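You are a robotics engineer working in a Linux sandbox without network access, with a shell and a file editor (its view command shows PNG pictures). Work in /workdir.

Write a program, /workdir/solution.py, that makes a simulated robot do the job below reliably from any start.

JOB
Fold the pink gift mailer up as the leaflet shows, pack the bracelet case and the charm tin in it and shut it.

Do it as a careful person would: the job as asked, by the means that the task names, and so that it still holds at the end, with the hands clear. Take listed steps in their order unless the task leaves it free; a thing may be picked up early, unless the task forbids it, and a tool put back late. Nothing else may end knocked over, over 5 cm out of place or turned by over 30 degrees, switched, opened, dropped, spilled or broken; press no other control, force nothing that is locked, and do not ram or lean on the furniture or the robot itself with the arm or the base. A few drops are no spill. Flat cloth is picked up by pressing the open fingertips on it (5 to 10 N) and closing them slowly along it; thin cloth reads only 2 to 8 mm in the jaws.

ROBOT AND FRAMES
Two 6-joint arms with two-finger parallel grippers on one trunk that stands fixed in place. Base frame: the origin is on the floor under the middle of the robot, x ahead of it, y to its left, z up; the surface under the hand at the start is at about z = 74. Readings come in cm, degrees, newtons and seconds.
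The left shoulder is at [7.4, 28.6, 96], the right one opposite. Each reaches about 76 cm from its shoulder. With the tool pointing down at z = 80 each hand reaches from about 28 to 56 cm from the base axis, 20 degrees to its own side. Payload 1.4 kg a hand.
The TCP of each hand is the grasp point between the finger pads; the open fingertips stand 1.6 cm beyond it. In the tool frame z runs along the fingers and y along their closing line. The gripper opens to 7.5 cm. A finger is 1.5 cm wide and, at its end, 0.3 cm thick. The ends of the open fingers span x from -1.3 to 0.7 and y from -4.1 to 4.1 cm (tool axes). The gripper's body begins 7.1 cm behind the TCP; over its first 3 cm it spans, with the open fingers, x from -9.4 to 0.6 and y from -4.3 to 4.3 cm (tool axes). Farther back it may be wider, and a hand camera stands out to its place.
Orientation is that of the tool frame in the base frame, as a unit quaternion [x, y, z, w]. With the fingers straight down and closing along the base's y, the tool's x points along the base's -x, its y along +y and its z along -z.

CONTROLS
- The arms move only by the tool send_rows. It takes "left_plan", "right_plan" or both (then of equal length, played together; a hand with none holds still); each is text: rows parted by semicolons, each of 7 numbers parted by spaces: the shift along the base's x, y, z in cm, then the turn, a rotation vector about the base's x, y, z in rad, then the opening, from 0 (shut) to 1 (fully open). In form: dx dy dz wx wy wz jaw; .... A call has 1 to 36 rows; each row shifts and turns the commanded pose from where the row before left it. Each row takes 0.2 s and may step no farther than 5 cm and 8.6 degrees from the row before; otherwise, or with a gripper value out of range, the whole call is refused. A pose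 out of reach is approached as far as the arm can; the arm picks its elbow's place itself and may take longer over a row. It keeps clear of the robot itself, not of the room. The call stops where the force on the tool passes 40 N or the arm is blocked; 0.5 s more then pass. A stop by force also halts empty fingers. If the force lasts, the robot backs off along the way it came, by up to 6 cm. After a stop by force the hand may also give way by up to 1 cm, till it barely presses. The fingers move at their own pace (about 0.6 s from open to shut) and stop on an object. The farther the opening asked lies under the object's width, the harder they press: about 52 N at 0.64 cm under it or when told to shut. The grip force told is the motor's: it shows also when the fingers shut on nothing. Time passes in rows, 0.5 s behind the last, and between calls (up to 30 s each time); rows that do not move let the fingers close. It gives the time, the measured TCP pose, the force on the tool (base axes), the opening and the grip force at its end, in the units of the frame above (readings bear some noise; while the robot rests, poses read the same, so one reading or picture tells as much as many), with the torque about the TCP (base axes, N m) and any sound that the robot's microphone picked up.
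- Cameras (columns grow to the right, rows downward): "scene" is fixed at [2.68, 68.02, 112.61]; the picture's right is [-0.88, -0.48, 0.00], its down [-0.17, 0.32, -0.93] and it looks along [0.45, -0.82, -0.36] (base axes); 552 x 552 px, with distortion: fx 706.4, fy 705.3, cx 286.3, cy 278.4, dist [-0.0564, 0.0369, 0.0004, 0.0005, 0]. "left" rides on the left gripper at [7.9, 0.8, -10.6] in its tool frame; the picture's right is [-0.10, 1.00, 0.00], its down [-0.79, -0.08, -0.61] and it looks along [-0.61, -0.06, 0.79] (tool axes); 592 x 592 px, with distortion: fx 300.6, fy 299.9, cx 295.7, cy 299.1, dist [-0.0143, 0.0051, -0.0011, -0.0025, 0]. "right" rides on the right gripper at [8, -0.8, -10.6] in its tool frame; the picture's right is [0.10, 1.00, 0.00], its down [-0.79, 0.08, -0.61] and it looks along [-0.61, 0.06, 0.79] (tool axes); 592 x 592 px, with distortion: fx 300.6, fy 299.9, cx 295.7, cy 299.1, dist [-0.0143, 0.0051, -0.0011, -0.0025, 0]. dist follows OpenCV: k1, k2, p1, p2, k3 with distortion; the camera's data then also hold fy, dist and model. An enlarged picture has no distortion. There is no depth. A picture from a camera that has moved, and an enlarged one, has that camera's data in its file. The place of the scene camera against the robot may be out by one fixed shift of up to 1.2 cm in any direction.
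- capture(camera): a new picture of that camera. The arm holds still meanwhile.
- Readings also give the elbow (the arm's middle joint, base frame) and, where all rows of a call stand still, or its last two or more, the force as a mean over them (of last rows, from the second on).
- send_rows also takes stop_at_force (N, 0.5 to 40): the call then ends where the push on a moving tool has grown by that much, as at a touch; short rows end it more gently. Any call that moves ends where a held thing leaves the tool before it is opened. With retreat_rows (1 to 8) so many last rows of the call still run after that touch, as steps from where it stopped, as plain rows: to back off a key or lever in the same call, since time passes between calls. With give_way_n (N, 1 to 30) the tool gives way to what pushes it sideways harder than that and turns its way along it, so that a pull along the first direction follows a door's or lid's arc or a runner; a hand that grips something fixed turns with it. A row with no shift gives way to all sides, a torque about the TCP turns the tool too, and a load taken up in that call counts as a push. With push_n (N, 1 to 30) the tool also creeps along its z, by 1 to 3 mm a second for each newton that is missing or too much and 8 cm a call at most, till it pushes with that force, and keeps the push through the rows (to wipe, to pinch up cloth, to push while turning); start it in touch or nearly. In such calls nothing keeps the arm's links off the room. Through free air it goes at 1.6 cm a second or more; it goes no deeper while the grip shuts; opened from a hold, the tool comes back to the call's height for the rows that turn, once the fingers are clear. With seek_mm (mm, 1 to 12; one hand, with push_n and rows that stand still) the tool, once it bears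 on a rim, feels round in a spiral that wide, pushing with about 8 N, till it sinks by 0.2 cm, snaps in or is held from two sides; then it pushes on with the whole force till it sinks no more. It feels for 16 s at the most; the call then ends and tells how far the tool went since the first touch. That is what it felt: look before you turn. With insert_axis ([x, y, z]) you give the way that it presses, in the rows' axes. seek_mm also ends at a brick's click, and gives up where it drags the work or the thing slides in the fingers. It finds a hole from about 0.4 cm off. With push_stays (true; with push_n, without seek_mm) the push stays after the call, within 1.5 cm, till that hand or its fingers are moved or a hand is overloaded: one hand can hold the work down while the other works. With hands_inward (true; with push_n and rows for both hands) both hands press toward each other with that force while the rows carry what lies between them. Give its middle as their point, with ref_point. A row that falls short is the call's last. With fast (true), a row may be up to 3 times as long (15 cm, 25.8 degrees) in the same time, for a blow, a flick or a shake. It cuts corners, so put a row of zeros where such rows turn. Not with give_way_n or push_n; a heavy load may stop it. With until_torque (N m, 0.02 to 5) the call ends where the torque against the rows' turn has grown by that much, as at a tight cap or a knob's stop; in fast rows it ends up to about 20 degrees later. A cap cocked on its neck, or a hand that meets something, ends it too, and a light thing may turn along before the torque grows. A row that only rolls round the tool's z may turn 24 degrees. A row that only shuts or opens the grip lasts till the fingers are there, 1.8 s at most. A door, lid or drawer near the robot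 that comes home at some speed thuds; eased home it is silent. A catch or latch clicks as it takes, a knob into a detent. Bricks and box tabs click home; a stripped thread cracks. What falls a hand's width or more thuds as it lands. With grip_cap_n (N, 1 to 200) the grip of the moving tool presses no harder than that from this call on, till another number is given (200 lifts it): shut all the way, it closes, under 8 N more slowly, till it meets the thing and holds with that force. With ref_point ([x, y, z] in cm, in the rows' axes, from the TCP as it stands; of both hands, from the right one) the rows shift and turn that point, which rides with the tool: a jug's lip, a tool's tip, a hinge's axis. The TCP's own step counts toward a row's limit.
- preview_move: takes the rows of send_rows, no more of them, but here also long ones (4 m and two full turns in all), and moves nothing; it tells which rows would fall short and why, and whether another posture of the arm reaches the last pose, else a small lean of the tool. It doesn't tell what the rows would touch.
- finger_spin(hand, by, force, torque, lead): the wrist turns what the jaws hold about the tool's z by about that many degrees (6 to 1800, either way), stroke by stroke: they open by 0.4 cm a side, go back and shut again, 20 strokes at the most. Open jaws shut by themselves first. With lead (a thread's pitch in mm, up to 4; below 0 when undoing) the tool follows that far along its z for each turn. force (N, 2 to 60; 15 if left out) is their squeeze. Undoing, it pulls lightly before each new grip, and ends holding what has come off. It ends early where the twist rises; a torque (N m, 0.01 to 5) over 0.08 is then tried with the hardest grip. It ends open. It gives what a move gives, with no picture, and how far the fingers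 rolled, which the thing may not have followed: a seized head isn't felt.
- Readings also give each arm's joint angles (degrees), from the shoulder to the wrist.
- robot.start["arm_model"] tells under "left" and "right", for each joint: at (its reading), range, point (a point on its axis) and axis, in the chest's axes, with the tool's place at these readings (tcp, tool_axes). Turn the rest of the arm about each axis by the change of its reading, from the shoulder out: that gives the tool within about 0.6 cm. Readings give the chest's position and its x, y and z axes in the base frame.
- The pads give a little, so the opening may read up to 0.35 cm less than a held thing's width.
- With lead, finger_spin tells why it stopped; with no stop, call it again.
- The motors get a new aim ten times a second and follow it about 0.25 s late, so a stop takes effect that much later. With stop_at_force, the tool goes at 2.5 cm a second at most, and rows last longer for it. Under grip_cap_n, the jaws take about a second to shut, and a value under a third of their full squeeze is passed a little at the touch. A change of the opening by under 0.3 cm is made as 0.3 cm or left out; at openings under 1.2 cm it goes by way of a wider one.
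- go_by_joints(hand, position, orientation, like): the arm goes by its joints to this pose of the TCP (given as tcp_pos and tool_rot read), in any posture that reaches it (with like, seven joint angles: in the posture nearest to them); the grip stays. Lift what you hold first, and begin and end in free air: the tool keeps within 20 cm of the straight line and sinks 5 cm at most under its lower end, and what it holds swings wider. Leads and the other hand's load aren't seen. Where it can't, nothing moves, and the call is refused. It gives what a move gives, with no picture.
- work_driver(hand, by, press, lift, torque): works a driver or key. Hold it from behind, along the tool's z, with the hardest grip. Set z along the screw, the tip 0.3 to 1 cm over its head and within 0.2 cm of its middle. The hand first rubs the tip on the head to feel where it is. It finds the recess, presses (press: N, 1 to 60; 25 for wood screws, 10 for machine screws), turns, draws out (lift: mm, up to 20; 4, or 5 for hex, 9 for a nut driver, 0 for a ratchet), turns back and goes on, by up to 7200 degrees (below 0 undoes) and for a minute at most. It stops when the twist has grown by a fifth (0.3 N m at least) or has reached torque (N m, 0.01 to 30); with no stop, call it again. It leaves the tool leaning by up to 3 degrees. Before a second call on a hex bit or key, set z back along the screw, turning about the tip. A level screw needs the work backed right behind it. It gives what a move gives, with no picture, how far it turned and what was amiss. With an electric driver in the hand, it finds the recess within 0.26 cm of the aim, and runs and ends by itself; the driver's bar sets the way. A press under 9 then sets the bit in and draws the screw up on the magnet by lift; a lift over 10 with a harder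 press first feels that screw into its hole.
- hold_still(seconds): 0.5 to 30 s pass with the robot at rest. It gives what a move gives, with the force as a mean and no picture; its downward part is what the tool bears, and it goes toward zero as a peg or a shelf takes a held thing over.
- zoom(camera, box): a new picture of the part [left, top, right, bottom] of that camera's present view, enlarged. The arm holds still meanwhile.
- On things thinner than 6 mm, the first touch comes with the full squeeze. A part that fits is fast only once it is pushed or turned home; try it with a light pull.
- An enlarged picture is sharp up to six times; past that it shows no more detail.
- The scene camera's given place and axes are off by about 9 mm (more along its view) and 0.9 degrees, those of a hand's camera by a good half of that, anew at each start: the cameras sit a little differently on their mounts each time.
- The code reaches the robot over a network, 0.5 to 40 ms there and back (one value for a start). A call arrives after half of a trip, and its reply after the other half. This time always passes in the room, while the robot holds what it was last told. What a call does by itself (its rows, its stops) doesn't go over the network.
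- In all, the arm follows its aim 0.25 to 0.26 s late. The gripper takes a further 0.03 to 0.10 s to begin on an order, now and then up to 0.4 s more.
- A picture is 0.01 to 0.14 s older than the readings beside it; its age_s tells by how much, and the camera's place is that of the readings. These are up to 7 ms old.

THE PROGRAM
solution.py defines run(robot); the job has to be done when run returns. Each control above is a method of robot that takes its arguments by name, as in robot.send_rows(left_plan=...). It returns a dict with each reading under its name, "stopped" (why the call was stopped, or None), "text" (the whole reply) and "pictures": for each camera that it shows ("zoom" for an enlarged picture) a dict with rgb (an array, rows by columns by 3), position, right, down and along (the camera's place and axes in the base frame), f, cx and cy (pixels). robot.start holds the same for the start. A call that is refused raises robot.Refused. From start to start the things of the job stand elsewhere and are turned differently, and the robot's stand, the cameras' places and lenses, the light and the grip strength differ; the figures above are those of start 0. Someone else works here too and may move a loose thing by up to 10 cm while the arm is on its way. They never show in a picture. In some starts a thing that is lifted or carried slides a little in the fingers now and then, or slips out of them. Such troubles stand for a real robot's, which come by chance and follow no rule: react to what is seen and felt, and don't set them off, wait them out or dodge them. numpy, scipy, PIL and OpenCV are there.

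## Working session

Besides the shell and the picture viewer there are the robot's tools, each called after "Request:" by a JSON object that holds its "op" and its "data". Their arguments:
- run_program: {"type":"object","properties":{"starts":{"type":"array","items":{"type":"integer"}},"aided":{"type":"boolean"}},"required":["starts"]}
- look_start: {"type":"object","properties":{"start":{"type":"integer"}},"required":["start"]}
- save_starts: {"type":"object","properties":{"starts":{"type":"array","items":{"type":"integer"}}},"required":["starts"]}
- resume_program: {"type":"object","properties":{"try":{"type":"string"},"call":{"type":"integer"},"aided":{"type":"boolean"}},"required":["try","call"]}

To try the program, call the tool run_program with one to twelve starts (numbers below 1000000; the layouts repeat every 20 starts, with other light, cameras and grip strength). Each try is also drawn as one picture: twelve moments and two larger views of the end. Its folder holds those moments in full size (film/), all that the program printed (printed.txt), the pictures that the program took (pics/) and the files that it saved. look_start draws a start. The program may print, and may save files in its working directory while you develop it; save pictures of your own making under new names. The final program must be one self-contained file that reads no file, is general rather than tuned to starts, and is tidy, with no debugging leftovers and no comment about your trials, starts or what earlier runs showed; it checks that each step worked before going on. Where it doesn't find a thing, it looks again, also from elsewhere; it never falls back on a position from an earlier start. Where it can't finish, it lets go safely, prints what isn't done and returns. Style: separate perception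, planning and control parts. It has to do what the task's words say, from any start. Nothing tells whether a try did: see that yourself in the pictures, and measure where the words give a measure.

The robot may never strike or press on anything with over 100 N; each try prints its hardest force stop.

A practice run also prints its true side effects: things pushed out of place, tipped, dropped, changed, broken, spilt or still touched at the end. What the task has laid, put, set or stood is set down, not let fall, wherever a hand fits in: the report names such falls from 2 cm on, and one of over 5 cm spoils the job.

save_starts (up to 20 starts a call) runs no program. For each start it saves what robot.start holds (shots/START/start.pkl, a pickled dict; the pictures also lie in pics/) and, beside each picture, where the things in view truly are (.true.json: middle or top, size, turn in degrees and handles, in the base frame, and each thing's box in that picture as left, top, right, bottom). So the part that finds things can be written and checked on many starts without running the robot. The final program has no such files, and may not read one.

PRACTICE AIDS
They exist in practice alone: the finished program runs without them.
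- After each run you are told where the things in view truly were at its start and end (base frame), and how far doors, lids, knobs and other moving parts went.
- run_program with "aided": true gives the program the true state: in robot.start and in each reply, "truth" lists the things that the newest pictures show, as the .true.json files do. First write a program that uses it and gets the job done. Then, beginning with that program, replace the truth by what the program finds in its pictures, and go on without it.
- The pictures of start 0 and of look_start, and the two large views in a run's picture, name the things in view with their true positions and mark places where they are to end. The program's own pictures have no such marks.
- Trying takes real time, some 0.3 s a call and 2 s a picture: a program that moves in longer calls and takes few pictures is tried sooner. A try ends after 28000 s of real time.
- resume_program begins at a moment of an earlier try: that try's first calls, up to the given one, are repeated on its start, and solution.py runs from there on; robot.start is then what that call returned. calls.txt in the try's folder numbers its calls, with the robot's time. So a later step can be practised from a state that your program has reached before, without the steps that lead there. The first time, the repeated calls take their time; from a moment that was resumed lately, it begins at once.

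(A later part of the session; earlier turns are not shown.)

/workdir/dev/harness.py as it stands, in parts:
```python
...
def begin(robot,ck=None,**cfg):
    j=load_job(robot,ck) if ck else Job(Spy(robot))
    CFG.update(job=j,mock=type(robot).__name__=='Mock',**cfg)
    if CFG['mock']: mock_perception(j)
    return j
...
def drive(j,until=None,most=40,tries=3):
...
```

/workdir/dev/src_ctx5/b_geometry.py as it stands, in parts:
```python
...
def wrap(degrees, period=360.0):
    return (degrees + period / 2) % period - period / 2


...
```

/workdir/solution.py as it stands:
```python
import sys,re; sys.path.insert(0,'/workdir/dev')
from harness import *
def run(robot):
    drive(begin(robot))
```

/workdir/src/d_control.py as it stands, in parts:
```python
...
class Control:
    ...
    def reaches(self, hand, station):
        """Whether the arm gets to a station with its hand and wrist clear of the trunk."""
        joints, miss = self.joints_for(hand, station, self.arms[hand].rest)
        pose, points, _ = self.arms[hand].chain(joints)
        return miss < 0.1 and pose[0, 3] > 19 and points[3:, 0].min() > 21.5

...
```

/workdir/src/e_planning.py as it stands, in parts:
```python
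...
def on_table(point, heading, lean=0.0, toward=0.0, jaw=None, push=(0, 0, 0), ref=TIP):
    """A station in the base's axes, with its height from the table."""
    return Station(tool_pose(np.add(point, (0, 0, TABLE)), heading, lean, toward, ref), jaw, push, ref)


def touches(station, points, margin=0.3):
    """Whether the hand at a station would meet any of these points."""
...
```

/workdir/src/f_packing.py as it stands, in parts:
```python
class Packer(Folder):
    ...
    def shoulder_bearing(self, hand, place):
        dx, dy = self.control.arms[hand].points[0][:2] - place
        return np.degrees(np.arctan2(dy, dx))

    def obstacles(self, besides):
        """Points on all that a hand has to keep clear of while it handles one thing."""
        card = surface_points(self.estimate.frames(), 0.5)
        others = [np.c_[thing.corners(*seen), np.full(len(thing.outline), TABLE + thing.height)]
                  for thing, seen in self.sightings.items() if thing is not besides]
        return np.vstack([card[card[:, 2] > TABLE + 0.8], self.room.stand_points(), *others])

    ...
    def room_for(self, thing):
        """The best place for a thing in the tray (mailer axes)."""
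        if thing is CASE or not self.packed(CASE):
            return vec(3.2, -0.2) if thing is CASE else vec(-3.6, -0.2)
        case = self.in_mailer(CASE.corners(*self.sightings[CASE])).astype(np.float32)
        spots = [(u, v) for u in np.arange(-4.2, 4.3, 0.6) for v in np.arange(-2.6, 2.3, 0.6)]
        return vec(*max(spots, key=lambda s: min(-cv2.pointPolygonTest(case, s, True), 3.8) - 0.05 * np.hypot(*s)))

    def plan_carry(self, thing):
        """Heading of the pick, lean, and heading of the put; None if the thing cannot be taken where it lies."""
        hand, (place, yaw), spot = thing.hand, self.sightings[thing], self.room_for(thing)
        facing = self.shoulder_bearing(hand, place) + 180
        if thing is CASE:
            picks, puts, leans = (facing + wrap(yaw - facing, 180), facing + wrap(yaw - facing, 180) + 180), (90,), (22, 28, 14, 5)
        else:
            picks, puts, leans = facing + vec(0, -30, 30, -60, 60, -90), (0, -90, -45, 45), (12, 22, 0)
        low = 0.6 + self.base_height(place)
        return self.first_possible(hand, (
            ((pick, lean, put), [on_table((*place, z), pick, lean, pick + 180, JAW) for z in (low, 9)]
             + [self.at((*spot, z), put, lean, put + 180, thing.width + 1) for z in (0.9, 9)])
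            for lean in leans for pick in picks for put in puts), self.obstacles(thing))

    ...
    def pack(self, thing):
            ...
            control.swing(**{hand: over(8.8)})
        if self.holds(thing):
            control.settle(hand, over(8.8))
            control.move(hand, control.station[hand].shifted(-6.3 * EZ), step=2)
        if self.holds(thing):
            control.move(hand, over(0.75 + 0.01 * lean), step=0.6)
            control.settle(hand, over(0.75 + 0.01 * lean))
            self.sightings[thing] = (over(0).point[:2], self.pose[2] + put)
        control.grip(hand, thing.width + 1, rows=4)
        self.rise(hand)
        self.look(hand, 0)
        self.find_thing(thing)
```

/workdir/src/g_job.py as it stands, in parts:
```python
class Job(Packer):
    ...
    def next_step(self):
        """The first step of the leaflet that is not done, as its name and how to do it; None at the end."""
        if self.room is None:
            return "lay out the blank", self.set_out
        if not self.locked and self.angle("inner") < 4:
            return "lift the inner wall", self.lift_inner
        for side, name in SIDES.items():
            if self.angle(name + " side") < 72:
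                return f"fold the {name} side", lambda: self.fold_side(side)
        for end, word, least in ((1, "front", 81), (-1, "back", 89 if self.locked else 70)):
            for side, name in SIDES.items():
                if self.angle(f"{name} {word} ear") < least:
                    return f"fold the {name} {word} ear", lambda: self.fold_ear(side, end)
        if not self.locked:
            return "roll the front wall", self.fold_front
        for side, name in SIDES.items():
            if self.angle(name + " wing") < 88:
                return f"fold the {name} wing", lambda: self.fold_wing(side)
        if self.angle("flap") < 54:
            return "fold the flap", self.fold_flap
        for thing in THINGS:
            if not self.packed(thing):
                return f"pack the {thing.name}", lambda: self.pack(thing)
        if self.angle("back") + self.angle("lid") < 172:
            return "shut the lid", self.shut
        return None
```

```bash
cd /workdir; cat dev/harness.py dev/mock.py dev/last.sh dev/layouts.py
```

```text
import sys, glob, pickle, os, time, traceback
import numpy as np
np.set_printoptions(precision=2, suppress=True, linewidth=200)
for f in sorted(glob.glob('/workdir/src/*.py')): exec(compile(open(f).read(), f, 'exec'), globals())
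TN={'left side':'far side','right side':'near side','left front ear':'far front ear','right front ear':'near front ear','left back ear':'far back ear','right back ear':'near back ear','front wall':'front','wall top':'roll','inner wall':'inner','back wall':'back','lid':'lid','lid flap':'flap','left lid wing':'far wing','right lid wing':'near wing'}
SH={'far side':'fS','near side':'nS','far front ear':'fFE','near front ear':'nFE','far back ear':'fBE','near back ear':'nBE','front':'F','roll':'R','inner':'I','back':'B','lid':'L','flap':'Fl','far wing':'fW','near wing':'nW'}
LOG=None
def log(*a):
    global LOG
    if LOG is None: LOG=open('log.txt','w')
    print(*a,file=LOG,flush=True)
class Spy:
    """Wraps the robot: counts calls, keeps the truth, logs sounds."""
    def __init__(s,r): s.r=r; s.start=r.start; s.Refused=r.Refused; s.n=0; s.T={}; s.fresh=set(); s.note(r.start); s.t=0
    def note(s,o):
        s.fresh=set()
        for t in o.get('truth',[]):
            n=t['name'].replace('pink gift mailer ',''); n=TN.get(n,n); s.T[n]=t; s.fresh.add(n)
        s.t=o.get('t',getattr(s,'t',0))
    def __getattr__(s,k):
        f=getattr(s.r,k)
        def g(**kw):
            o=f(**kw); s.n+=1; s.note(o)
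            if o.get('stopped'): log('  STOP',s.n,o['stopped'][:90],o['left_force'],o['right_force'])
            for l in o['text'].split('\n'):
                if any(w in l for w in ('sound','short','heard','click','reach','thud')): log('  TEXT',s.n,l[:260])
            return o
        return g
    def ang(s): return {h:s.T[h]['now'] for h in HINGES if h in s.T}
    def box(s):
        m=s.T['pink gift mailer']; return np.array(m['centre']),(m['yaw']%360)-180
    def line(s,only=None):
        if 'pink gift mailer' not in s.T: return ''
        c,y=s.box(); b='box %.1f %.1f %.1f y%.0f t%.0f | '%(*c,y,s.T['pink gift mailer']['tilt']); k=np.r_[c,y/4,s.T['pink gift mailer']['tilt']/4]
        if np.abs(k-s.__dict__.get('lastbox',0)).max()<0.15: b='| '
        else: s.lastbox=k
        return b+' '.join('%s=%.0f%s'%(SH[h],a,'' if h in s.fresh else '?') for h,a in s.ang().items() if abs(a-s.__dict__.setdefault('seen',{}).get(h,0))>0.9 and not s.seen.update({h:a}))
REC=[]
def show(c,tag,*hands):
    out=''
    REC.append(dict(tag=tag,reading={k:v for k,v in c.reading.items() if k not in('pictures','truth','text')},aimed=dict(c.aimed))); pickle.dump((REC,c.arms),open('rec.pkl','wb'))
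    for h in hands:
        B=invert(c.estimate.floor); st=c.station[h]; p=carry(B@c.pose(h),st.ref); a=carry(B,st.point); out+=' %s%s lag%s F%s'%(h[0],(p+(0,0,0.15)).round(1),(p-a).round(1),(B[:3,:3]@c.force(h)).round(0))+(' w%.2f g%.0f'%(c.opening(h),c.reading[h+'_grasp_force']) if c.opening(h)>0.1 else '')
    log('#%d %s'%(c.robot.n,tag),out,c.robot.line())
def checkpoint(obj,c,name):
    """Saves the program's state at the present call, for resume_program."""
    r=c.robot; c.robot=None
    try: pickle.dump(dict(obj=obj,n=r.n,T=r.T),open(f'ck_{name}.pkl','wb'))
    finally: c.robot=r
    log('CHECKPOINT',name,'call',r.n)
def restore(robot,path):
    d=pickle.load(open(path,'rb')); r=Spy(robot); r.n=d['n']; r.T={**d['T'],**r.T}; o=d['obj']; c=getattr(o,'control',o); c.robot=r
    if not hasattr(c,'station'): c.station={h:Station(c.estimate.correction(h,c.aimed[h])@c.sent[h],c.jaw[h]*7.5) for h in HANDS}
    return o,r
def tool(at,heading,lean=0,toward=0,ref=TIP):
    R=turn(vec(-sin(toward),cos(toward),0),lean)@turn(EZ,heading)@FINGERS_DOWN
    return frame(R,np.asarray(at,float)-R@ref)
def M(c,at,heading,lean=0,toward=0,ref=TIP,jaw=None,push=(0,0,0)):
    """Station given in mailer axes, z from the table."""
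    x,y,_,_,_,yaw=c.estimate.mean[c.estimate.POSE]
    return Station(frame(turn(EZ,yaw),(x,y,TABLE))@tool(at,heading,lean,toward,ref),jaw,turn(EZ,yaw)@np.array(push,float),ref)
def sync(c):
    cen,yaw=c.robot.box(); e=c.estimate; e.mean[54:56]=cen[:2]; e.mean[59]=yaw
def both(c,step=3.0,rest=0,**kw):
    opts={k:kw.pop(k) for k in list(kw) if k not in HANDS}
    paths={h:c.rows(h,ps,step) for h,ps in kw.items()}
    return c.play({h:p+p[-1:]*rest for h,p in paths.items()},**opts)
def job_from(robot,path):
    o,r=restore(robot,path)
    if isinstance(o,Control):
        j=Job.__new__(Job); j.control=o; j.estimate=o.estimate; o=j
    return o,o.control,r
def sync(c):
    r=c.robot; cen,yaw=r.box(); e=c.estimate; e.mean[54:56]=cen[:2]
    if abs(wrap(e.mean[59]-yaw))>0.7: e.mean[59]=yaw
    for h,a in r.ang().items(): e.mean[e.index(h)]=a

TRACK=[]
_play=Control.play
def _spy_play(self,paths,**kw):
    last={h:self.aimed[h] for h in paths}
    sl=self.__dict__.setdefault('dev_slack',{h:np.zeros(6) for h in HANDS})
    for h,p in paths.items():
        for st,q in p: sl[h]=np.clip(sl[h]+(q-last[h])/0.6,-1,1); last[h]=q
    _play(self,paths,**kw)
    who=traceback.extract_stack()[-3].name
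    for h in paths: TRACK.append((h,who,self.aimed[h],sl[h].copy(),self.joints(h),self.arms[h].gravity(self.joints(h)),self.force(h)))
    pickle.dump(TRACK,open('track.pkl','wb'))
Control.play=_spy_play

def overlay(e,p,scale=1):
    im=cv2.resize(p.rgb[...,::-1],None,fx=scale,fy=scale,interpolation=cv2.INTER_CUBIC).copy(); o=Outline(p,e.camera(p),e.frames())
    for q,op in zip(o.pixels,o.open): cv2.circle(im,tuple(np.round(((q+0.5)*scale-0.5)*16).astype(int).tolist()),14,(0,255,0) if op else (255,255,0),-1,cv2.LINE_AA,4)
    return im
def sheet(ims,cols,out='/tmp/a.png',size=None):
    ims=[cv2.resize(i,size,interpolation=cv2.INTER_AREA) if size else i for i in ims]
    while len(ims)%cols: ims.append(np.zeros_like(ims[0]))
    cv2.imwrite(out,np.vstack([np.hstack(ims[i:i+cols]) for i in range(0,len(ims),cols)]))
def sync(c):
    r=c.robot; cen,yaw=r.box(); e=c.estimate; e.mean[48:50]=cen[:2]
    if abs(wrap(e.mean[50]-yaw))>0.7: e.mean[50]=yaw
    for h,a in r.ang().items(): e.mean[e.index(h)]=a

# ---------------- generic dev hooks
CFG=dict(override=True,mock=False,n=0)
def where():
    fr=[f for f in traceback.extract_stack() if '/src/' in f.filename and 'control' not in f.filename and f.name!='<lambda>']
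    return '%s:%d'%(fr[-1].name,fr[-1].lineno) if fr else ''
def _logged_play(self,paths,**kw):
    try: _play(self,paths,**kw)
    finally:
        if not CFG['mock']:
            out=''; B=invert(self.estimate.floor)
            for h in paths:
                st=self.station[h]; p=carry(B@self.pose(h),st.ref); a=carry(B,st.point)
                out+=' %s%s lag%s F%s'%(h[0],(p+(0,0,0.15)).round(1),(p-a).round(1),(B[:3,:3]@self.force(h)).round(0))+(' w%.2f'%self.opening(h) if self.opening(h)>0.1 else '')
            log('  #%d %s'%(self.robot.n,where()),re.sub(r'\[ +','[',re.sub(r' +',' ',out)),self.robot.line())
Control.play=_logged_play
_track=Estimate.track; _fit_pose=Estimate.fit_pose; _note=Mover.note_things
def _dev_track(e,pictures,changed):
    r=CFG['job'].control.robot
    if CFG['mock']:
        for h in changed:
            a=e.angles[h]; e.expect(h,{'inner':9,'back':8,'lid':3}.get(h, a if a>60 and 'ear' not in h else 92 if 'ear' in h else 20 if changed[h][1]<50 else 80 if 'side' in h else 93 if 'wing' in h else 65),1)
        return True
    pre=(e.mean.copy(),e.cov.copy()); ok=_track(e,pictures,changed); CFG['n']+=1
    for p in pictures: p.__dict__.pop('contrast',None)
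    pickle.dump(dict(pre=pre,arms=e.arms,pictures=pictures,changed=changed,T=dict(r.T),fresh=set(r.fresh),where=where(),post=e.mean.copy()),open('look_%03d.pkl'%r.n,'wb'))
    s='LOOK #%d %s %s'%(r.n,pictures[0].hand,'ok' if ok else 'FAILED')
    if 'pink gift mailer' in r.T:
        cen,yaw=r.box(); s+=' pose%s err%s'%(e.mean[e.POSE].round(1),(e.mean[e.POSE]-np.r_[cen[:2],yaw]).round(1))
        for h,a in r.ang().items():
            d=e.angles[h]-a
            if h in changed or abs(d)>2.5: s+=' %s=%.0f(%+.1f%s)'%(SH[h],a,d,'' if h in r.fresh else '?')
            if CFG['override'] and abs(d)>4 and h in r.fresh: e.expect(h,a,1); s+='!!'
    else: s+=' pose%s '%e.mean[e.POSE].round(1)+' '.join('%s=%.0f'%(SH[h],e.angles[h]) for h in changed)
    log(s); return ok
Estimate.track=_dev_track
def _dev_note(j,pictures,things):
    r=j.control.robot
    if CFG['mock']:
        for th in things:
            if th not in j.sightings and th.name in r.T: j.sightings[th]=(vec(*r.T[th.name]['centre'][:2]),r.T[th.name]['yaw'])
        return things
    seen=_note(j,pictures,things); views=j.estimate.views(pictures)
    for p in pictures: p.__dict__.pop('contrast',None)
    pickle.dump(dict(views=views,names=[t.name for t in things],T=dict(r.T),where=where()),open('thing_%03d.pkl'%r.n,'wb'))
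    for th in things:
        s='THING #%d %s %s'%(r.n,th.name,j.sightings[th][0].round(1) if th in seen else 'NOT SEEN')
        if th in seen and th.name in r.T: t=r.T[th.name]; s+=' err%s %.0f tilt%s'%((j.sightings[th][0]-t['centre'][:2]).round(1),wrap(j.sightings[th][1]-t['yaw'],180),t['tilt'])
        log(s)
    return seen
Mover.note_things=_dev_note
def save_job(j,name):
    c=j.control; r=c.robot; c.robot=None; S=j.sightings; j.sightings={t.name:v for t,v in S.items()}; rd=c.reading; c.reading={k:v for k,v in rd.items() if k not in('pictures','truth')}
    try: pickle.dump(dict(obj=j,n=r.n,T=r.T),open('ck_%03d.pkl'%r.n,'wb'))
    finally: c.robot=r; j.sightings=S; c.reading=rd
def load_job(robot,path):
    d=pickle.load(open(path,'rb')); r=Spy(robot); r.n=d['n']; r.T={**d['T'],**r.T}; j=d['obj']; j.control.robot=r
    j.sightings={t:j.sightings[t.name] for t in THINGS if t.name in j.sightings}
    fresh=Job(robot) if 'arm_model' in robot.start else None
    for k,v in (fresh.__dict__.items() if fresh else ()): j.__dict__.setdefault(k,v)
    return j
def begin(robot,ck=None,**cfg):
    j=load_job(robot,ck) if ck else Job(Spy(robot))
    CFG.update(job=j,mock=type(robot).__name__=='Mock',**cfg)
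    if CFG['mock']: mock_perception(j)
    return j
def mock_perception(j):
    r=j.control.robot
    def fit_pose(e,pictures,wanted=None):
        if j.room is None: cen,yaw=r.box(); e.place((*cen[:2],yaw),1,1)
        return True
    Estimate.fit_pose=fit_pose
    class R(Room):
        def __init__(s,views,pose):
            import __main__; i=__main__.START; s.y=np.arange(-44,44,0.25); E=EDGES[i]; s.edge=E; s.stands=np.where(s.y>-32,E+35.5,86)
    globals()['Room']=R; globals()['save_job']=lambda *a:None
    Packer.holds=lambda s,t:True
    _roll=Folder.roll_front; Folder.roll_front=lambda s:_roll(s) or True
EDGES=[22,30.75,17,16,25,19,23,20,22,20,17,15.5,28.5,14.75,21,24,20,21,24,30.75]
def drive(j,until=None,most=40,tries=3):
    count={}
    for _ in range(most):
        step=j.next_step()
        if step is None: log('DONE'); return
        if until and until in step[0]: save_job(j,''); log('UNTIL',j.control.robot.n); return
        count[step[0]]=count.get(step[0],0)+1
        if count[step[0]]>tries: log('GIVE UP',step[0]); return
        save_job(j,''); log('STEP #%d %s  t=%.0f'%(j.control.robot.n,step[0],j.control.robot.t),j.pose.round(1))
        try: step[1]()
        except Trouble as t: log('TROUBLE #%d'%j.control.robot.n,t,' > '.join('%s:%d'%(f.name,f.lineno) for f in traceback.extract_tb(t.__traceback__))); return
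"""Dry run of solution.py on a purely kinematic robot (blank pictures): catches crashes and reach faults."""
import sys,os,pickle,json,runpy
sys.path.insert(0,'/workdir/dev')
from harness import *
from clear import *
CONTROL=[None]
_play=Control.play
def play(self,*a,**k): CONTROL[0]=self; return _play(self,*a,**k)
Control.play=play
class Mock:
    class Refused(Exception): pass
    def __init__(s,i,ck=None):
        s.start=pickle.load(open(f'/workdir/shots/{i}/start.pkl','rb')); T={}
        for c in ['scene','left','right']:
            for t in json.load(open(f'/workdir/shots/{i}/pics/000_{c}.true.json'))['things']: T[t['name']]=t
        s.start['truth']=list(T.values()); s.cur={k:v for k,v in s.start.items() if k!='pictures'}
        s.arms={h:Arm(s.start['arm_model'][h],np.array(s.start['chest position'])) for h in HANDS}
        s.mount={h:invert(s.pose(h))@Picture(s.start['pictures'][h],h,0,0,0).pose for h in HANDS}
        if ck:
            s.start['truth']=[]
            o=pickle.load(open(ck,'rb'))['obj']; c=getattr(o,'control',o); s.cur={k:v for k,v in c.reading.items() if k not in('pictures','truth')}
        s.cur['text']=''; s.cur['stopped']=None; s.P={h:s.pose(h) for h in HANDS}
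    def pose(s,h): return frame(Rotation.from_quat(s.cur[h+'_tool_rot']).as_matrix(),s.cur[h+'_tcp_pos'])
    def send_rows(s,left_plan=None,right_plan=None,**kw):
        s.cur=dict(s.cur); s.k=getattr(s,'k',0)+1
        R={h:np.array([[float(v) for v in r.split()] for r in pl.split(';')]) for h,pl in (('left',left_plan),('right',right_plan)) if pl}
        q={h:np.array(s.cur[h+'_joint angles'])[JOINTS] for h in HANDS}; n=len(next(iter(R.values()))); assert n<=36; G=[]
        for k in range(n):
            for h in R:
                r=R[h][k]; assert np.linalg.norm(r[:3])<=5 and np.degrees(np.linalg.norm(r[3:6]))<=8.6 and 0<=r[6]<=1,r
                s.P[h]=frame(cv2.Rodrigues(r[3:6])[0]@s.P[h][:3,:3],s.P[h][:3,3]+r[:3]); q[h],_=s.arms[h].solve(s.P[h],q[h],0)
            C={h:s.arms[h].chain(q[h]) for h in HANDS}
            G.append((hand_gap(C['left'],C['right']),min(body_gap(C[h]) for h in R),min(np.vstack(hull(C[h][0],0)[1:])[:,2].min() for h in R)-TABLE))
        G=np.min(G,0)
        if (G<(4.0,2.0,0.7)).any():
            fr=[f for f in traceback.extract_stack() if 'planning' in f.filename or 'solution' in f.filename]
            print('CLOSE call',s.k,list(R),'hands %.1f body %.1f table %.1f'%tuple(G),' > '.join('%s:%d'%(f.name,f.lineno) for f in fr))
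        for h in R:
            s.cur[h+'_tcp_pos']=s.P[h][:3,3].tolist(); s.cur[h+'_tool_rot']=Rotation.from_matrix(s.P[h][:3,:3]).as_quat().tolist()
            s.cur[h+'_joint angles']=np.insert(q[h],2,0).tolist(); s.cur[h+'_grip_width']=R[h][-1,6]*7.5
            s.cur.pop(h+'_mean force',None); st=CONTROL[0].station[h]; s.cur[h+'_force']=list(-st.push+(0,0,10*(not st.push.any() and any(f.name=='bear_down' for f in traceback.extract_stack()))))
            if any(f.name=='lift_edge' for f in traceback.extract_stack()): s.cur[h+'_grip_width']=max(6.5,s.cur[h+'_grip_width'])
        s.cur['t']+=0.2*n+0.5
        return s.cur
    def hold_still(s,seconds): return s.cur
    def capture(s,camera):
        p=dict(s.start['pictures'][camera]); p['rgb']=p['rgb']*0+100
        if camera!='scene':
            T=s.P[camera]@s.mount[camera]; p.update(position=T[:3,3],right=T[:3,0],down=T[:3,1],along=T[:3,2])
        return dict(text='',stopped=None,pictures={camera:p,'zoom':p})
    def zoom(s,camera,box): return s.capture(camera)
if __name__=='__main__':
    sys.argv[2:]=[os.path.abspath(a) for a in sys.argv[2:]]; os.makedirs('/tmp/mock',exist_ok=True); os.chdir('/tmp/mock')
    START=int(sys.argv[1]); runpy.run_path('/workdir/solution.py')['run'](Mock(int(sys.argv[1]),sys.argv[2] if len(sys.argv)>2 else None)); print('mock ok')
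#!/bin/bash
cd /workdir; d=$(ls -d runs/* | sort -t/ -k2 -n | tail -1); echo $d; tail -${1:-60} $d/log.txt; tail -8 $d/printed.txt | cut -c1-300
import json,glob,numpy as np,cv2,sys
sys.path.insert(0,'/workdir/dev')
from harness import *
def things(i):
    out=[]
    for c in ['scene','left','right']:
        for t in json.load(open(f'/workdir/shots/{i}/pics/000_{c}.true.json'))['things']:
            if 'size' in t and 'centre' in t and not any(o['name']==t['name'] and o['centre']==t['centre'] for o in out): out.append(t)
    return out
if __name__=='__main__':
  ims=[]
  for i in range(20):
    im=np.full((300,360,3),255,np.uint8); P=lambda p:np.c_[180-np.array(p)[:,1]*2.6,290-np.array(p)[:,0]*3.2*2.6/3.2*1.0].astype(np.int32)
    s=''
    for t in things(i):
        R=turn(EZ,t['yaw'])[:2,:2]; c=np.array(t['centre'][:2]); a,b=np.array(t['size'][:2])/2
        if t['name']=='pink gift mailer':
            for p in PANELS.values(): cv2.polylines(im,[P(p.outline@(-R).T+c)],True,(200,0,200),1)
        else: cv2.polylines(im,[P(np.array([[a,b],[a,-b],[-a,-b],[-a,b]])@R.T+c)],True,(0,0,0),1)
        if 'leaf' in t['name'] or t['name'] not in('pink gift mailer','bracelet case','charm tin'): s+=' %s%s y%.0f'%(t['name'][:12],t['centre'][:2],t['yaw'])
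    for p in PANELS.values(): cv2.polylines(im,[P(p.outline+(38,4))],True,(180,220,180),1)
    cv2.line(im,*map(tuple,P([[12.5,-60],[12.5,60]]).tolist()),(255,0,0),1); cv2.putText(im,str(i),(5,20),0,0.6,(0,0,0),2); ims.append(im[50:]if 0 else im); print(i,s)
  cv2.imwrite('/tmp/a.png',np.vstack([np.hstack(ims[k:k+5]) for k in range(0,20,5)]))
```

```bash
cd /workdir; cat > /tmp/dbg1.py <<'EOF'
import sys; sys.path.insert(0,'/workdir/dev')
from harness import *
def run(robot):
    j=begin(robot); drive(j,until='pack')
    print(j.pose, j.estimate.angles, j.sightings)
    for thing in THINGS:
        hand,(place,yaw),spot=thing.hand,j.sightings[thing],j.room_for(thing)
        obs=j.obstacles(thing)
        facing=j.shoulder_bearing(hand,place)+180
        print(thing.name,place,yaw,facing)
        for lean in (22,28,14,5):
            for pick in (facing+wrap(yaw-facing,180),facing+wrap(yaw-facing,180)+180):
                print(' pick',lean,round(pick),[(touches(s,obs),j.control.reaches(hand,s)) for s in [on_table((*place,z),pick,lean,pick+180,JAW) for z in (0.6,9)]])
            for put in (90,0,-90):
                print(' put',lean,put,[(touches(s,obs),j.control.reaches(hand,s)) for s in [j.at((*spot,z),put,lean,put+180,thing.width+1) for z in (0.9,9)]])
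EOF
sed -i "s#runpy.run_path('/workdir/solution.py')#runpy.run_path(os.environ.get('SOL','/workdir/solution.py'))#" dev/mock.py
time SOL=/tmp/dbg1.py python3 dev/mock.py 14 | tail -50
```

```text
CLOSE call 90 ['left'] hands 7.7 body 1.8 table 6.3 fold_over:242
CLOSE call 91 ['left'] hands 3.8 body 6.3 table 9.0 fold_over:244
CLOSE call 142 ['right'] hands 3.9 body 18.5 table 4.3 sweep_ear:274
CLOSE call 160 ['right'] hands 4.0 body 3.6 table 4.2 sweep_ear:274
CLOSE call 192 ['right'] hands 3.9 body 8.4 table 7.1 roll_front:319
CLOSE call 203 ['right'] hands 3.9 body 8.1 table 3.4 roll_front:328
[39.5  6.   0. ] {'front': np.float64(90.0), 'roll': np.float64(90.0), 'inner': np.float64(90.0), 'back': np.float64(0.0), 'lid': np.float64(0.0), 'flap': np.float64(65.0), 'far side': np.float64(89.0), 'far front ear': np.float64(90.0), 'far back ear': np.float64(92.0), 'far wing': np.float64(93.0), 'near side': np.float64(89.0), 'near front ear': np.float64(90.0), 'near back ear': np.float64(92.0), 'near wing': np.float64(92.0)} {<harness.Thing object at 0x7fe356df7b60>: (array([ 41.8, -40.7]), 24.0), <harness.Thing object at 0x7fe356772c10>: (array([38.3, 33.7]), -66.0)}
bracelet case [ 41.8 -40.7] 24.0 343.3301261650706
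 pick 22 384 [(np.False_, np.True_), (np.False_, np.True_)]
 pick 22 564 [(np.False_, np.False_), (np.False_, np.False_)]
 put 22 90 [(np.True_, np.True_), (np.False_, np.True_)]
 put 22 0 [(np.False_, np.True_), (np.False_, np.True_)]
 put 22 -90 [(np.True_, np.False_), (np.False_, np.False_)]
 pick 28 384 [(np.False_, np.True_), (np.False_, np.True_)]
 pick 28 564 [(np.True_, np.False_), (np.True_, np.False_)]
 put 28 90 [(np.True_, np.True_), (np.False_, np.True_)]
 put 28 0 [(np.False_, np.True_), (np.False_, np.True_)]
 put 28 -90 [(np.True_, np.False_), (np.False_, np.False_)]
 pick 14 384 [(np.False_, np.True_), (np.False_, np.True_)]
 pick 14 564 [(np.False_, np.False_), (np.False_, np.False_)]
 put 14 90 [(np.True_, np.True_), (np.False_, np.True_)]
 put 14 0 [(np.False_, np.True_), (np.False_, np.True_)]
 put 14 -90 [(np.True_, np.False_), (np.False_, np.False_)]
 pick 5 384 [(np.False_, np.True_), (np.False_, np.True_)]
 pick 5 564 [(np.False_, np.False_), (np.False_, np.False_)]
 put 5 90 [(np.True_, np.True_), (np.False_, np.False_)]
 put 5 0 [(np.False_, np.True_), (np.False_, np.False_)]
 put 5 -90 [(np.True_, np.False_), (np.False_, np.False_)]
charm tin [38.3 33.7] -66.0 6.499789604756614
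 pick 22 -66 [(np.False_, np.True_), (np.False_, np.True_)]
 pick 22 114 [(np.False_, np.True_), (np.False_, np.True_)]
 put 22 90 [(np.True_, np.False_), (np.False_, np.False_)]
 put 22 0 [(np.False_, np.True_), (np.False_, np.True_)]
 put 22 -90 [(np.True_, np.True_), (np.False_, np.True_)]
 pick 28 -66 [(np.False_, np.True_), (np.False_, np.True_)]
 pick 28 114 [(np.False_, np.False_), (np.False_, np.False_)]
 put 28 90 [(np.True_, np.False_), (np.False_, np.False_)]
 put 28 0 [(np.False_, np.True_), (np.False_, np.True_)]
 put 28 -90 [(np.True_, np.True_), (np.False_, np.True_)]
 pick 14 -66 [(np.False_, np.True_), (np.False_, np.True_)]
 pick 14 114 [(np.False_, np.True_), (np.False_, np.True_)]
 put 14 90 [(np.True_, np.False_), (np.False_, np.False_)]
 put 14 0 [(np.False_, np.True_), (np.False_, np.True_)]
 put 14 -90 [(np.True_, np.True_), (np.False_, np.True_)]
 pick 5 -66 [(np.False_, np.True_), (np.False_, np.True_)]
 pick 5 114 [(np.False_, np.True_), (np.False_, np.True_)]
 put 5 90 [(np.True_, np.False_), (np.False_, np.False_)]
 put 5 0 [(np.False_, np.True_), (np.False_, np.True_)]
 put 5 -90 [(np.True_, np.True_), (np.False_, np.True_)]
mock ok
real	0m6.407s
user	0m6.419s
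sys	0m0.128s
```

```bash
cd /workdir; cat dev/clear.py; grep -n -A25 "def pack\|def put" dev/src_ctx5/*.py | head -80; ls runs | tail -22
```

```text
from harness import *
X=[-5.69,-8.76,2.9,3.48,3.92,0.07,5.48,4.84,4.05]
def seg(a,b,n=14): return a+(b-a)*np.linspace(0,1,n)[:,None]
def balls(T,P,x=X):
    a=carry(T,(x[0],0,x[1])); b=carry(T,(x[2],0,x[3]))
    return np.vstack([np.c_[seg(a,b),np.linspace(x[4],x[5],14)],np.c_[seg(P[2],P[3]),np.full(14,x[6])],np.c_[seg(P[3],P[4],5),np.full(5,x[7])],np.c_[seg(P[4],P[5],4),np.full(4,x[8])]])
def hand_gap(a,b):
    A,C=balls(*a[:2]),balls(*b[:2]); return (np.linalg.norm(A[:,None,:3]-C[None,:,:3],axis=2)-A[:,3:]-C[None,:,3]).min()
def body_gap(a):
    T,P=a[:2]; pts=np.array([T[:3,3],P[5],P[4],P[3]]); return (pts[:,0]-vec(17.8,20.5,20.5,20.5)).min()
def hull(T,jaw):
    """corner points of fingers, body and camera"""
    p=[FINGER_HULL*(1,s,1)+(0,s*jaw/2,0) for s in (1,-1)]
    p=[np.c_[q[:,0],np.clip(q[:,1],-4.3,4.3),np.minimum(q[:,2],1.6)] for q in p]
    body=[(x,y,z) for x in (-9.4,0.6) for y in (-4.3,4.3) for z in (-7.1,-10.1)]
    cam=[(x,y,z) for x in (6,11) for y in (-3,3) for z in (-9,-13)]
    return carry(T,np.vstack(p)),carry(T,body),carry(T,cam)
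if __name__=='__main__':
    out,arms=pickle.load(open('/workdir/runs/010_start14/probe.pkl','rb')); g=[]
    for kind,k,p,why,lp,lq,j in out:
        if k is None or 'body' not in why or k<1: continue
        q,m=arms['right'].solve(p,arms['right'].rest)
        if m<0.1: g.append(body_gap(arms['right'].chain(q)))
    print(np.percentile(g,[0,5,25,50,75,95,100]))
033_start14
034_start14
035_start14
036_start14
037_start14
038_start14
039_start14
040_start14
041_start14
042_start14
043_start14
044_start14
045_start14
046_start14
047_start14
048_start14
049_start1
049_start12
049_start13
049_start19
049_start3
049_start4
```

View /workdir/start0/pics/000_scene.png

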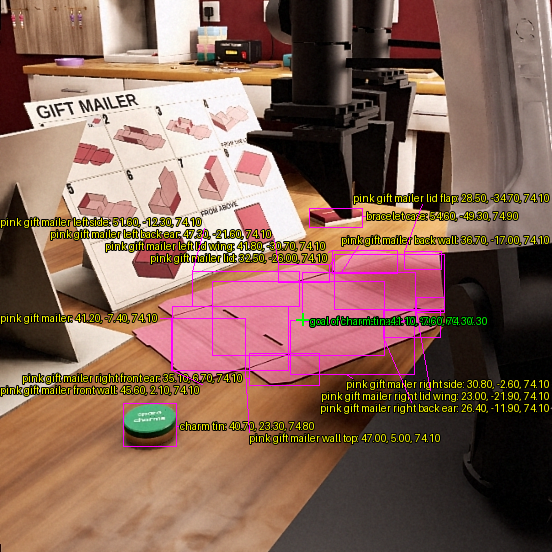

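View /workdir/start0/pics/000_left.png

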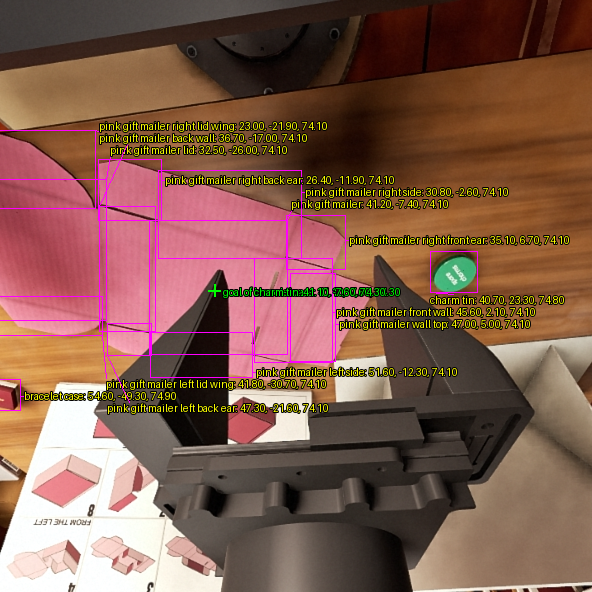

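```bash
cd /workdir; grep -l "bracelet\|case" runs/04*/log.txt runs/03*/log.txt; ls dev/src_ctx5 runs/045_start14 | head -30; grep -n -i "case\|tin" dev/probe_shut.py | head
```

```text
runs/045_start14/log.txt
dev/src_ctx5:
a_head.py
b_geometry.py
c_perception.py
d_control.py
e_planning.py

runs/045_start14:
calls.txt
ck_back.pkl
ck_lid.pkl
ck_packed.pkl
film
film.png
log.txt
pics
printed.txt
rec.pkl
solution.py
track.pkl
```

```bash
cd /workdir; sed -n 1,60p runs/045_start14/solution.py; head -30 runs/045_start14/log.txt
```

```text
import sys,re; sys.path.insert(0,'/workdir/dev')
from harness import *
def run(robot):
    j,c,r=job_from(robot,'/workdir/runs/044_start14/ck_wings.pkl')
    mock=type(robot).__name__=='Mock'
    def look(t,**a):
        c.picture('scene'); sync(c); show(c,t)
        if mock:
            for k,v in a.items(): j.estimate.mean[j.estimate.index(k.replace('_',' '))]=v
    look('start')
    j.pinch_front(); look('pinch',flap=63)
    for s in (1,-1):
        for stop in (142,150):
            j.fold_ear('right',s,-1,70,stop); j.rise('right'); look('ear')
            if mock or r.ang()[SIDES[s]+' back ear']>89: break
    j.let_go('left'); j.park('left')
    for name,h,hd_put,put in (('bracelet case','right',90,(3.2,-0.2)),('charm tin','left',0,(-3.6,-0.2))):
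        t=r.T[name]; x,y,_=t['centre']; hd=(t['yaw']+60)%180-60 if h=='right' else -20
        def S(p,hd,jaw): return Station(tool_pose(vec(p[0],p[1],TABLE+p[2]),hd),jaw)
        c.move(h,j.raised(h,c.station[h],TABLE+10)); c.swing(**{h:S((x,y,10),hd,7.5)})
        c.move(h,S((x,y,3),hd,7.5),grip_cap_n=200); c.move(h,S((x,y,0.5),hd,7.5),step=1); c.settle(h,S((x,y,0.5),hd,7.5)); show(c,'at',h)
        c.grip(h,0); show(c,'grip',h)
        c.move(h,S((x,y,8.5),hd,0),step=2); show(c,'lift',h)
        def B(x,y,z,jaw=0): return j.at((x,y,z),hd_put,jaw=jaw)
        c.move(h,B(*put,8.5)); c.settle(h,B(*put,8.5)); look('over')
        c.move(h,B(*put,2),step=2); c.move(h,B(*put,0.8),step=0.6); c.settle(h,B(*put,0.8)); show(c,'down',h)
        c.grip(h,c.opening(h)+1.2,rows=4); c.move(h,B(*put,9,None)); look('put'); log(r.T[name])
        if h=='right': c.move(h,B(0,-30,9,None))
    checkpoint(j,c,'packed')
    j.pinch_front(); j.lift_lid(); look('lid',lid=14,flap=63)
    checkpoint(j,c,'lid')
    j.raise_back(); c.wait(5); look('up',back=90,flap=63)
    checkpoint(j,c,'back')
#351 start  box 37.3 3.6 74.2 y0 t0 | F=90 R=92 I=88 Fl=65 fS=89 fFE=90? fBE=82 fW=93 nS=89 nFE=90? nBE=74 nW=95
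#356 pinch  | I=89
#361 held[-3.  1.  6.]  r[ 5.8 -4.7  2.4] lag[0.3 0.  0.1] F[ 2. -0.  1.] | fBE=145
#364 ear  | fBE=85
#371 held[ 1. -1.  7.]  r[ 6.3 -4.3  2.4] lag[ 0.4 -0.  -0.2] F[ 1. -0. -3.] | fBE=153
#374 ear  | fBE=89
#379 held[ 0. -0.  7.]  r[-5.9 -4.7  2.5] lag[-0.5 -0.  -0.1] F[-3. -3.  2.] | nBE=146
#382 ear  | nBE=86
#388 held[ 0. -0.  7.]  r[-6.1 -4.3  2.6] lag[-0.5 -0.  -0.1] F[0. 1. 1.] | nBE=152
#391 ear  | nBE=89
#400 at  r[  4.5 -44.4   0.4] lag[-0.1 -0.2 -0.1] F[-7.  1.  2.] w7.47 g0 | R=90
#401 grip  r[  4.5 -44.4   0.4] lag[-0.1 -0.2 -0.1] F[ 3. -1.  3.] w5.17 g54 | 
#402 lift  r[  4.8 -44.5   7.8] lag[ 0.3 -0.2 -0.7] F[ 0. -1. -3.] w5.17 g54 | 
#407 over  | 
#411 down  r[ 3.2 -0.1  0.8] lag[-0.2 -0.3 -0. ] F[-8. -8.  2.] w5.17 g54 | 
#414 put  | 
{'name': 'bracelet case', 'centre': [40.5, 3.3, 75.2], 'size': [8.4, 5.4, 1.8], 'yaw': 90.0, 'tilt': 0, 'foot_top_z': [74.3, 76.1]}
#420 at  l[ 1.  30.1  0.5] lag[-0.1  0.   0.1] F[-3.  1.  2.] w7.50 g0 | 
#421 grip  l[ 1.  30.1  0.4] lag[-0.1  0.   0. ] F[1. 0. 2.] w4.85 g54 | 
#422 lift  l[ 1.2 30.2  8.1] lag[ 0.2  0.1 -0.4] F[ 1. -1. -3.] w4.85 g54 | 
#425 over  | 
#428 down  l[-3.7 -0.1  0.7] lag[-0.1  0.1  0.1] F[-5.  4.  1.] w4.85 g54 | 
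#431 put  | 
{'name': 'charm tin', 'centre': [33.8, 3.4, 75.1], 'size': [5.0, 5.0, 1.7], 'yaw': -46.0, 'tilt': 0, 'foot_top_z': [74.3, 76.0]}
CHECKPOINT packed call 431
#438 flap gripped[-4.  2.  6.]  r[ -0.  -28.8   2.4] lag[-0. -0. -0.] F[ 1. -0.  3.] w0.23 g33 | I=91 Fl=64
#440 lid lifted[-2.  1.  6.]  r[  0.1 -22.   15.5] lag[ 0.1 -0.3 -0.2] F[ 2. -0.  1.] w0.23 g33 box 37.4 3.6 74.2 y0 t1 | B=30 L=13 Fl=65
#444 lid  box 37.3 3.6 74.1 y0 t0 | B=8 L=-1
CHECKPOINT lid call 444
#447 under[-1.  1.  7.]  r[  0.  -26.3   3.8] lag[ 0.  -0.7 -0.7] F[ 3. -5. -3.] | B=14 L=1
```

```bash
cd /workdir; sed -i 's/return vec(3.2, -0.2) if thing is CASE else vec(-3.6, -0.2)/return vec(2.8, -0.2) if thing is CASE else vec(-3.7, -0.2)/; s/thing.width + 1) for z in (0.9, 9)/thing.width + 0.8) for z in (0.9, 9)/; s/control.grip(hand, thing.width + 1, rows=4)/control.grip(hand, thing.width + 0.8, rows=4)/' src/f_packing.py
for i in 14 0 1 2; do echo "== $i"; python3 dev/mock.py $i 2>&1 | tail -12; grep -E "STEP|TROUBLE|GIVE|DONE" /tmp/mock/log.txt | cut -c1-150 | tail -24 | awk '{printf "%s; ", $0} END {print ""}' | sed 's/STEP //g; s/fold the //g'; done
```

```text
== 14
CLOSE call 60 ['left'] hands 3.9 body 21.6 table 9.0 run:4 > fold_over:244
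CLOSE call 61 ['left'] hands 4.0 body 22.1 table 9.1 run:4 > fold_over:245
CLOSE call 83 ['left'] hands 30.1 body 1.8 table 14.7 run:4 > come_over:98
CLOSE call 88 ['left'] hands 9.7 body 1.6 table 14.6 run:4 > fold_over:240 > come_over:98
CLOSE call 89 ['left'] hands 9.5 body 1.6 table 7.7 run:4 > fold_over:241
CLOSE call 90 ['left'] hands 7.7 body 1.8 table 6.3 run:4 > fold_over:242
CLOSE call 91 ['left'] hands 3.8 body 6.3 table 9.0 run:4 > fold_over:244
CLOSE call 142 ['right'] hands 3.9 body 18.5 table 4.3 run:4 > sweep_ear:274
CLOSE call 160 ['right'] hands 4.0 body 3.6 table 4.2 run:4 > sweep_ear:274
CLOSE call 192 ['right'] hands 3.9 body 8.4 table 7.1 run:4 > roll_front:319
CLOSE call 203 ['right'] hands 3.9 body 8.1 table 3.4 run:4 > roll_front:328
mock ok
#0 lay out the blank  t=0 [40.  0.  0.]; #64 lift the inner wall  t=73 [38.2  3.9 -3. ]; #81 far side  t=94 [38.2  3.9 -3. ]; #122 near side  t=150 [38.2  3.9 -3. ]; #164 far front ear  t=209 [38.2  3.9 -3. ]; #187 near front ear  t=243 [38.2  3.9 -3. ]; #209 far back ear  t=280 [38.2  3.9 -3. ]; #232 near back ear  t=314 [38.2  3.9 -3. ]; #254 roll the front wall  t=351 [38.2  3.9 -3. ]; #299 far wing  t=427 [38.2  3.9 -3. ]; #341 near wing  t=487 [38.2  3.9 -3. ]; #398 flap  t=570 [39.5  6.   0. ]; #439 pack the bracelet case  t=626 [39.5  6.   0. ]; #466 pack the charm tin  t=657 [39.5  6.   0. ]; #494 shut the lid  t=693 [39.5  6.   0. ]; DONE; 
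== 0
CLOSE call 107 ['left'] hands 32.3 body 1.6 table 14.6 run:4 > come_over:98
CLOSE call 112 ['left'] hands 9.6 body 1.4 table 14.6 run:4 > fold_over:240 > come_over:98
CLOSE call 113 ['left'] hands 9.5 body 1.4 table 7.7 run:4 > fold_over:241
CLOSE call 114 ['left'] hands 7.7 body 1.5 table 6.3 run:4 > fold_over:242
CLOSE call 115 ['left'] hands 3.8 body 6.1 table 9.0 run:4 > fold_over:244
CLOSE call 166 ['right'] hands 3.9 body 19.7 table 4.4 run:4 > sweep_ear:274
CLOSE call 184 ['right'] hands 4.0 body 5.1 table 4.2 run:4 > sweep_ear:274
CLOSE call 216 ['right'] hands 3.9 body 9.2 table 7.1 run:4 > roll_front:319
CLOSE call 227 ['right'] hands 3.9 body 8.9 table 3.3 run:4 > roll_front:328
CLOSE call 287 ['right'] hands 12.1 body 1.9 table 12.1 run:4 > fold_over:240 > come_over:98
CLOSE call 288 ['right'] hands 10.4 body 1.9 table 5.2 run:4 > fold_over:241
mock ok
#0 lay out the blank  t=0 [40.  0.  0.]; #96 lift the inner wall  t=116 [38.5  6.   0. ]; #113 far side  t=137 [38.5  6.   0. ]; #154 near side  t=193 [38.5  6.   0. ]; #196 far front ear  t=252 [38.5  6.   0. ]; #219 near front ear  t=287 [38.5  6.   0. ]; #241 far back ear  t=324 [38.5  6.   0. ]; #264 near back ear  t=358 [38.5  6.   0. ]; #286 roll the front wall  t=394 [38.5  6.   0. ]; #331 far wing  t=468 [38.5  6.   0. ]; #373 near wing  t=528 [38.5  6.   0. ]; #414 flap  t=587 [38.5  6.   0. ]; #455 pack the bracelet case  t=643 [38.5  6.   0. ]; #482 pack the charm tin  t=675 [38.5  6.   0. ]; #510 shut the lid  t=711 [38.5  6.   0. ]; DONE; 
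== 1
CLOSE call 85 ['left'] hands 3.9 body 23.7 table 9.0 run:4 > fold_over:244
CLOSE call 88 ['left'] hands 4.0 body 24.2 table 9.7 run:4 > fold_over:247
CLOSE call 116 ['left'] hands 3.9 body 8.4 table 9.1 run:4 > fold_over:244
CLOSE call 167 ['right'] hands 3.9 body 21.6 table 4.4 run:4 > sweep_ear:274
CLOSE call 185 ['right'] hands 4.0 body 7.0 table 4.3 run:4 > sweep_ear:274
CLOSE call 217 ['right'] hands 4.0 body 11.3 table 7.2 run:4 > roll_front:319
CLOSE call 228 ['right'] hands 3.9 body 11.0 table 2.9 run:4 > roll_front:328
mock ok
#0 lay out the blank  t=0 [40.  0.  0.]; #97 lift the inner wall  t=114 [40.5 10.   0. ]; #114 far side  t=136 [40.5 10.   0. ]; #155 near side  t=192 [40.5 10.   0. ]; #197 far front ear  t=252 [40.5 10.   0. ]; #220 near front ear  t=289 [40.5 10.   0. ]; #242 far back ear  t=326 [40.5 10.   0. ]; #265 near back ear  t=361 [40.5 10.   0. ]; #287 roll the front wall  t=397 [40.5 10.   0. ]; #332 far wing  t=471 [40.5 10.   0. ]; #374 near wing  t=530 [40.5 10.   0. ]; #415 flap  t=589 [40.5 10.   0. ]; #456 pack the bracelet case  t=645 [40.5 10.   0. ]; #483 pack the charm tin  t=677 [40.5 10.   0. ]; #511 shut the lid  t=715 [40.5 10.   0. ]; TROUBLE #519 the right hand cannot reach along its path drive:191 > shut:125 > lift_lid:359 > move:173 > rows:118; 
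== 2
CLOSE call 83 ['left'] hands 3.9 body 17.4 table 8.9 run:4 > fold_over:244
CLOSE call 137 ['left'] hands 3.9 body 6.8 table 9.0 run:4 > fold_over:244
CLOSE call 188 ['right'] hands 3.9 body 20.0 table 4.4 run:4 > sweep_ear:274
CLOSE call 206 ['right'] hands 4.0 body 5.5 table 4.2 run:4 > sweep_ear:274
CLOSE call 238 ['right'] hands 4.0 body 9.9 table 7.2 run:4 > roll_front:319
CLOSE call 249 ['right'] hands 3.9 body 9.5 table 2.9 run:4 > roll_front:328
mock ok
#0 lay out the blank  t=0 [40.  0.  0.]; #95 lift the inner wall  t=111 [34.5  6.   0. ]; #112 far side  t=132 [34.5  6.   0. ]; #153 near side  t=188 [34.5  6.   0. ]; #226 far front ear  t=283 [39. 10.  0.]; #249 near front ear  t=319 [39. 10.  0.]; #271 far back ear  t=357 [39. 10.  0.]; #294 near back ear  t=392 [39. 10.  0.]; #316 roll the front wall  t=427 [39. 10.  0.]; #361 far wing  t=501 [39. 10.  0.]; #419 near wing  t=587 [36.  6.  0.]; #476 flap  t=671 [39.5  6.   0. ]; #517 pack the bracelet case  t=727 [39.5  6.   0. ]; #544 pack the charm tin  t=756 [39.5  6.   0. ]; #572 shut the lid  t=793 [39.5  6.   0. ]; DONE; 
```

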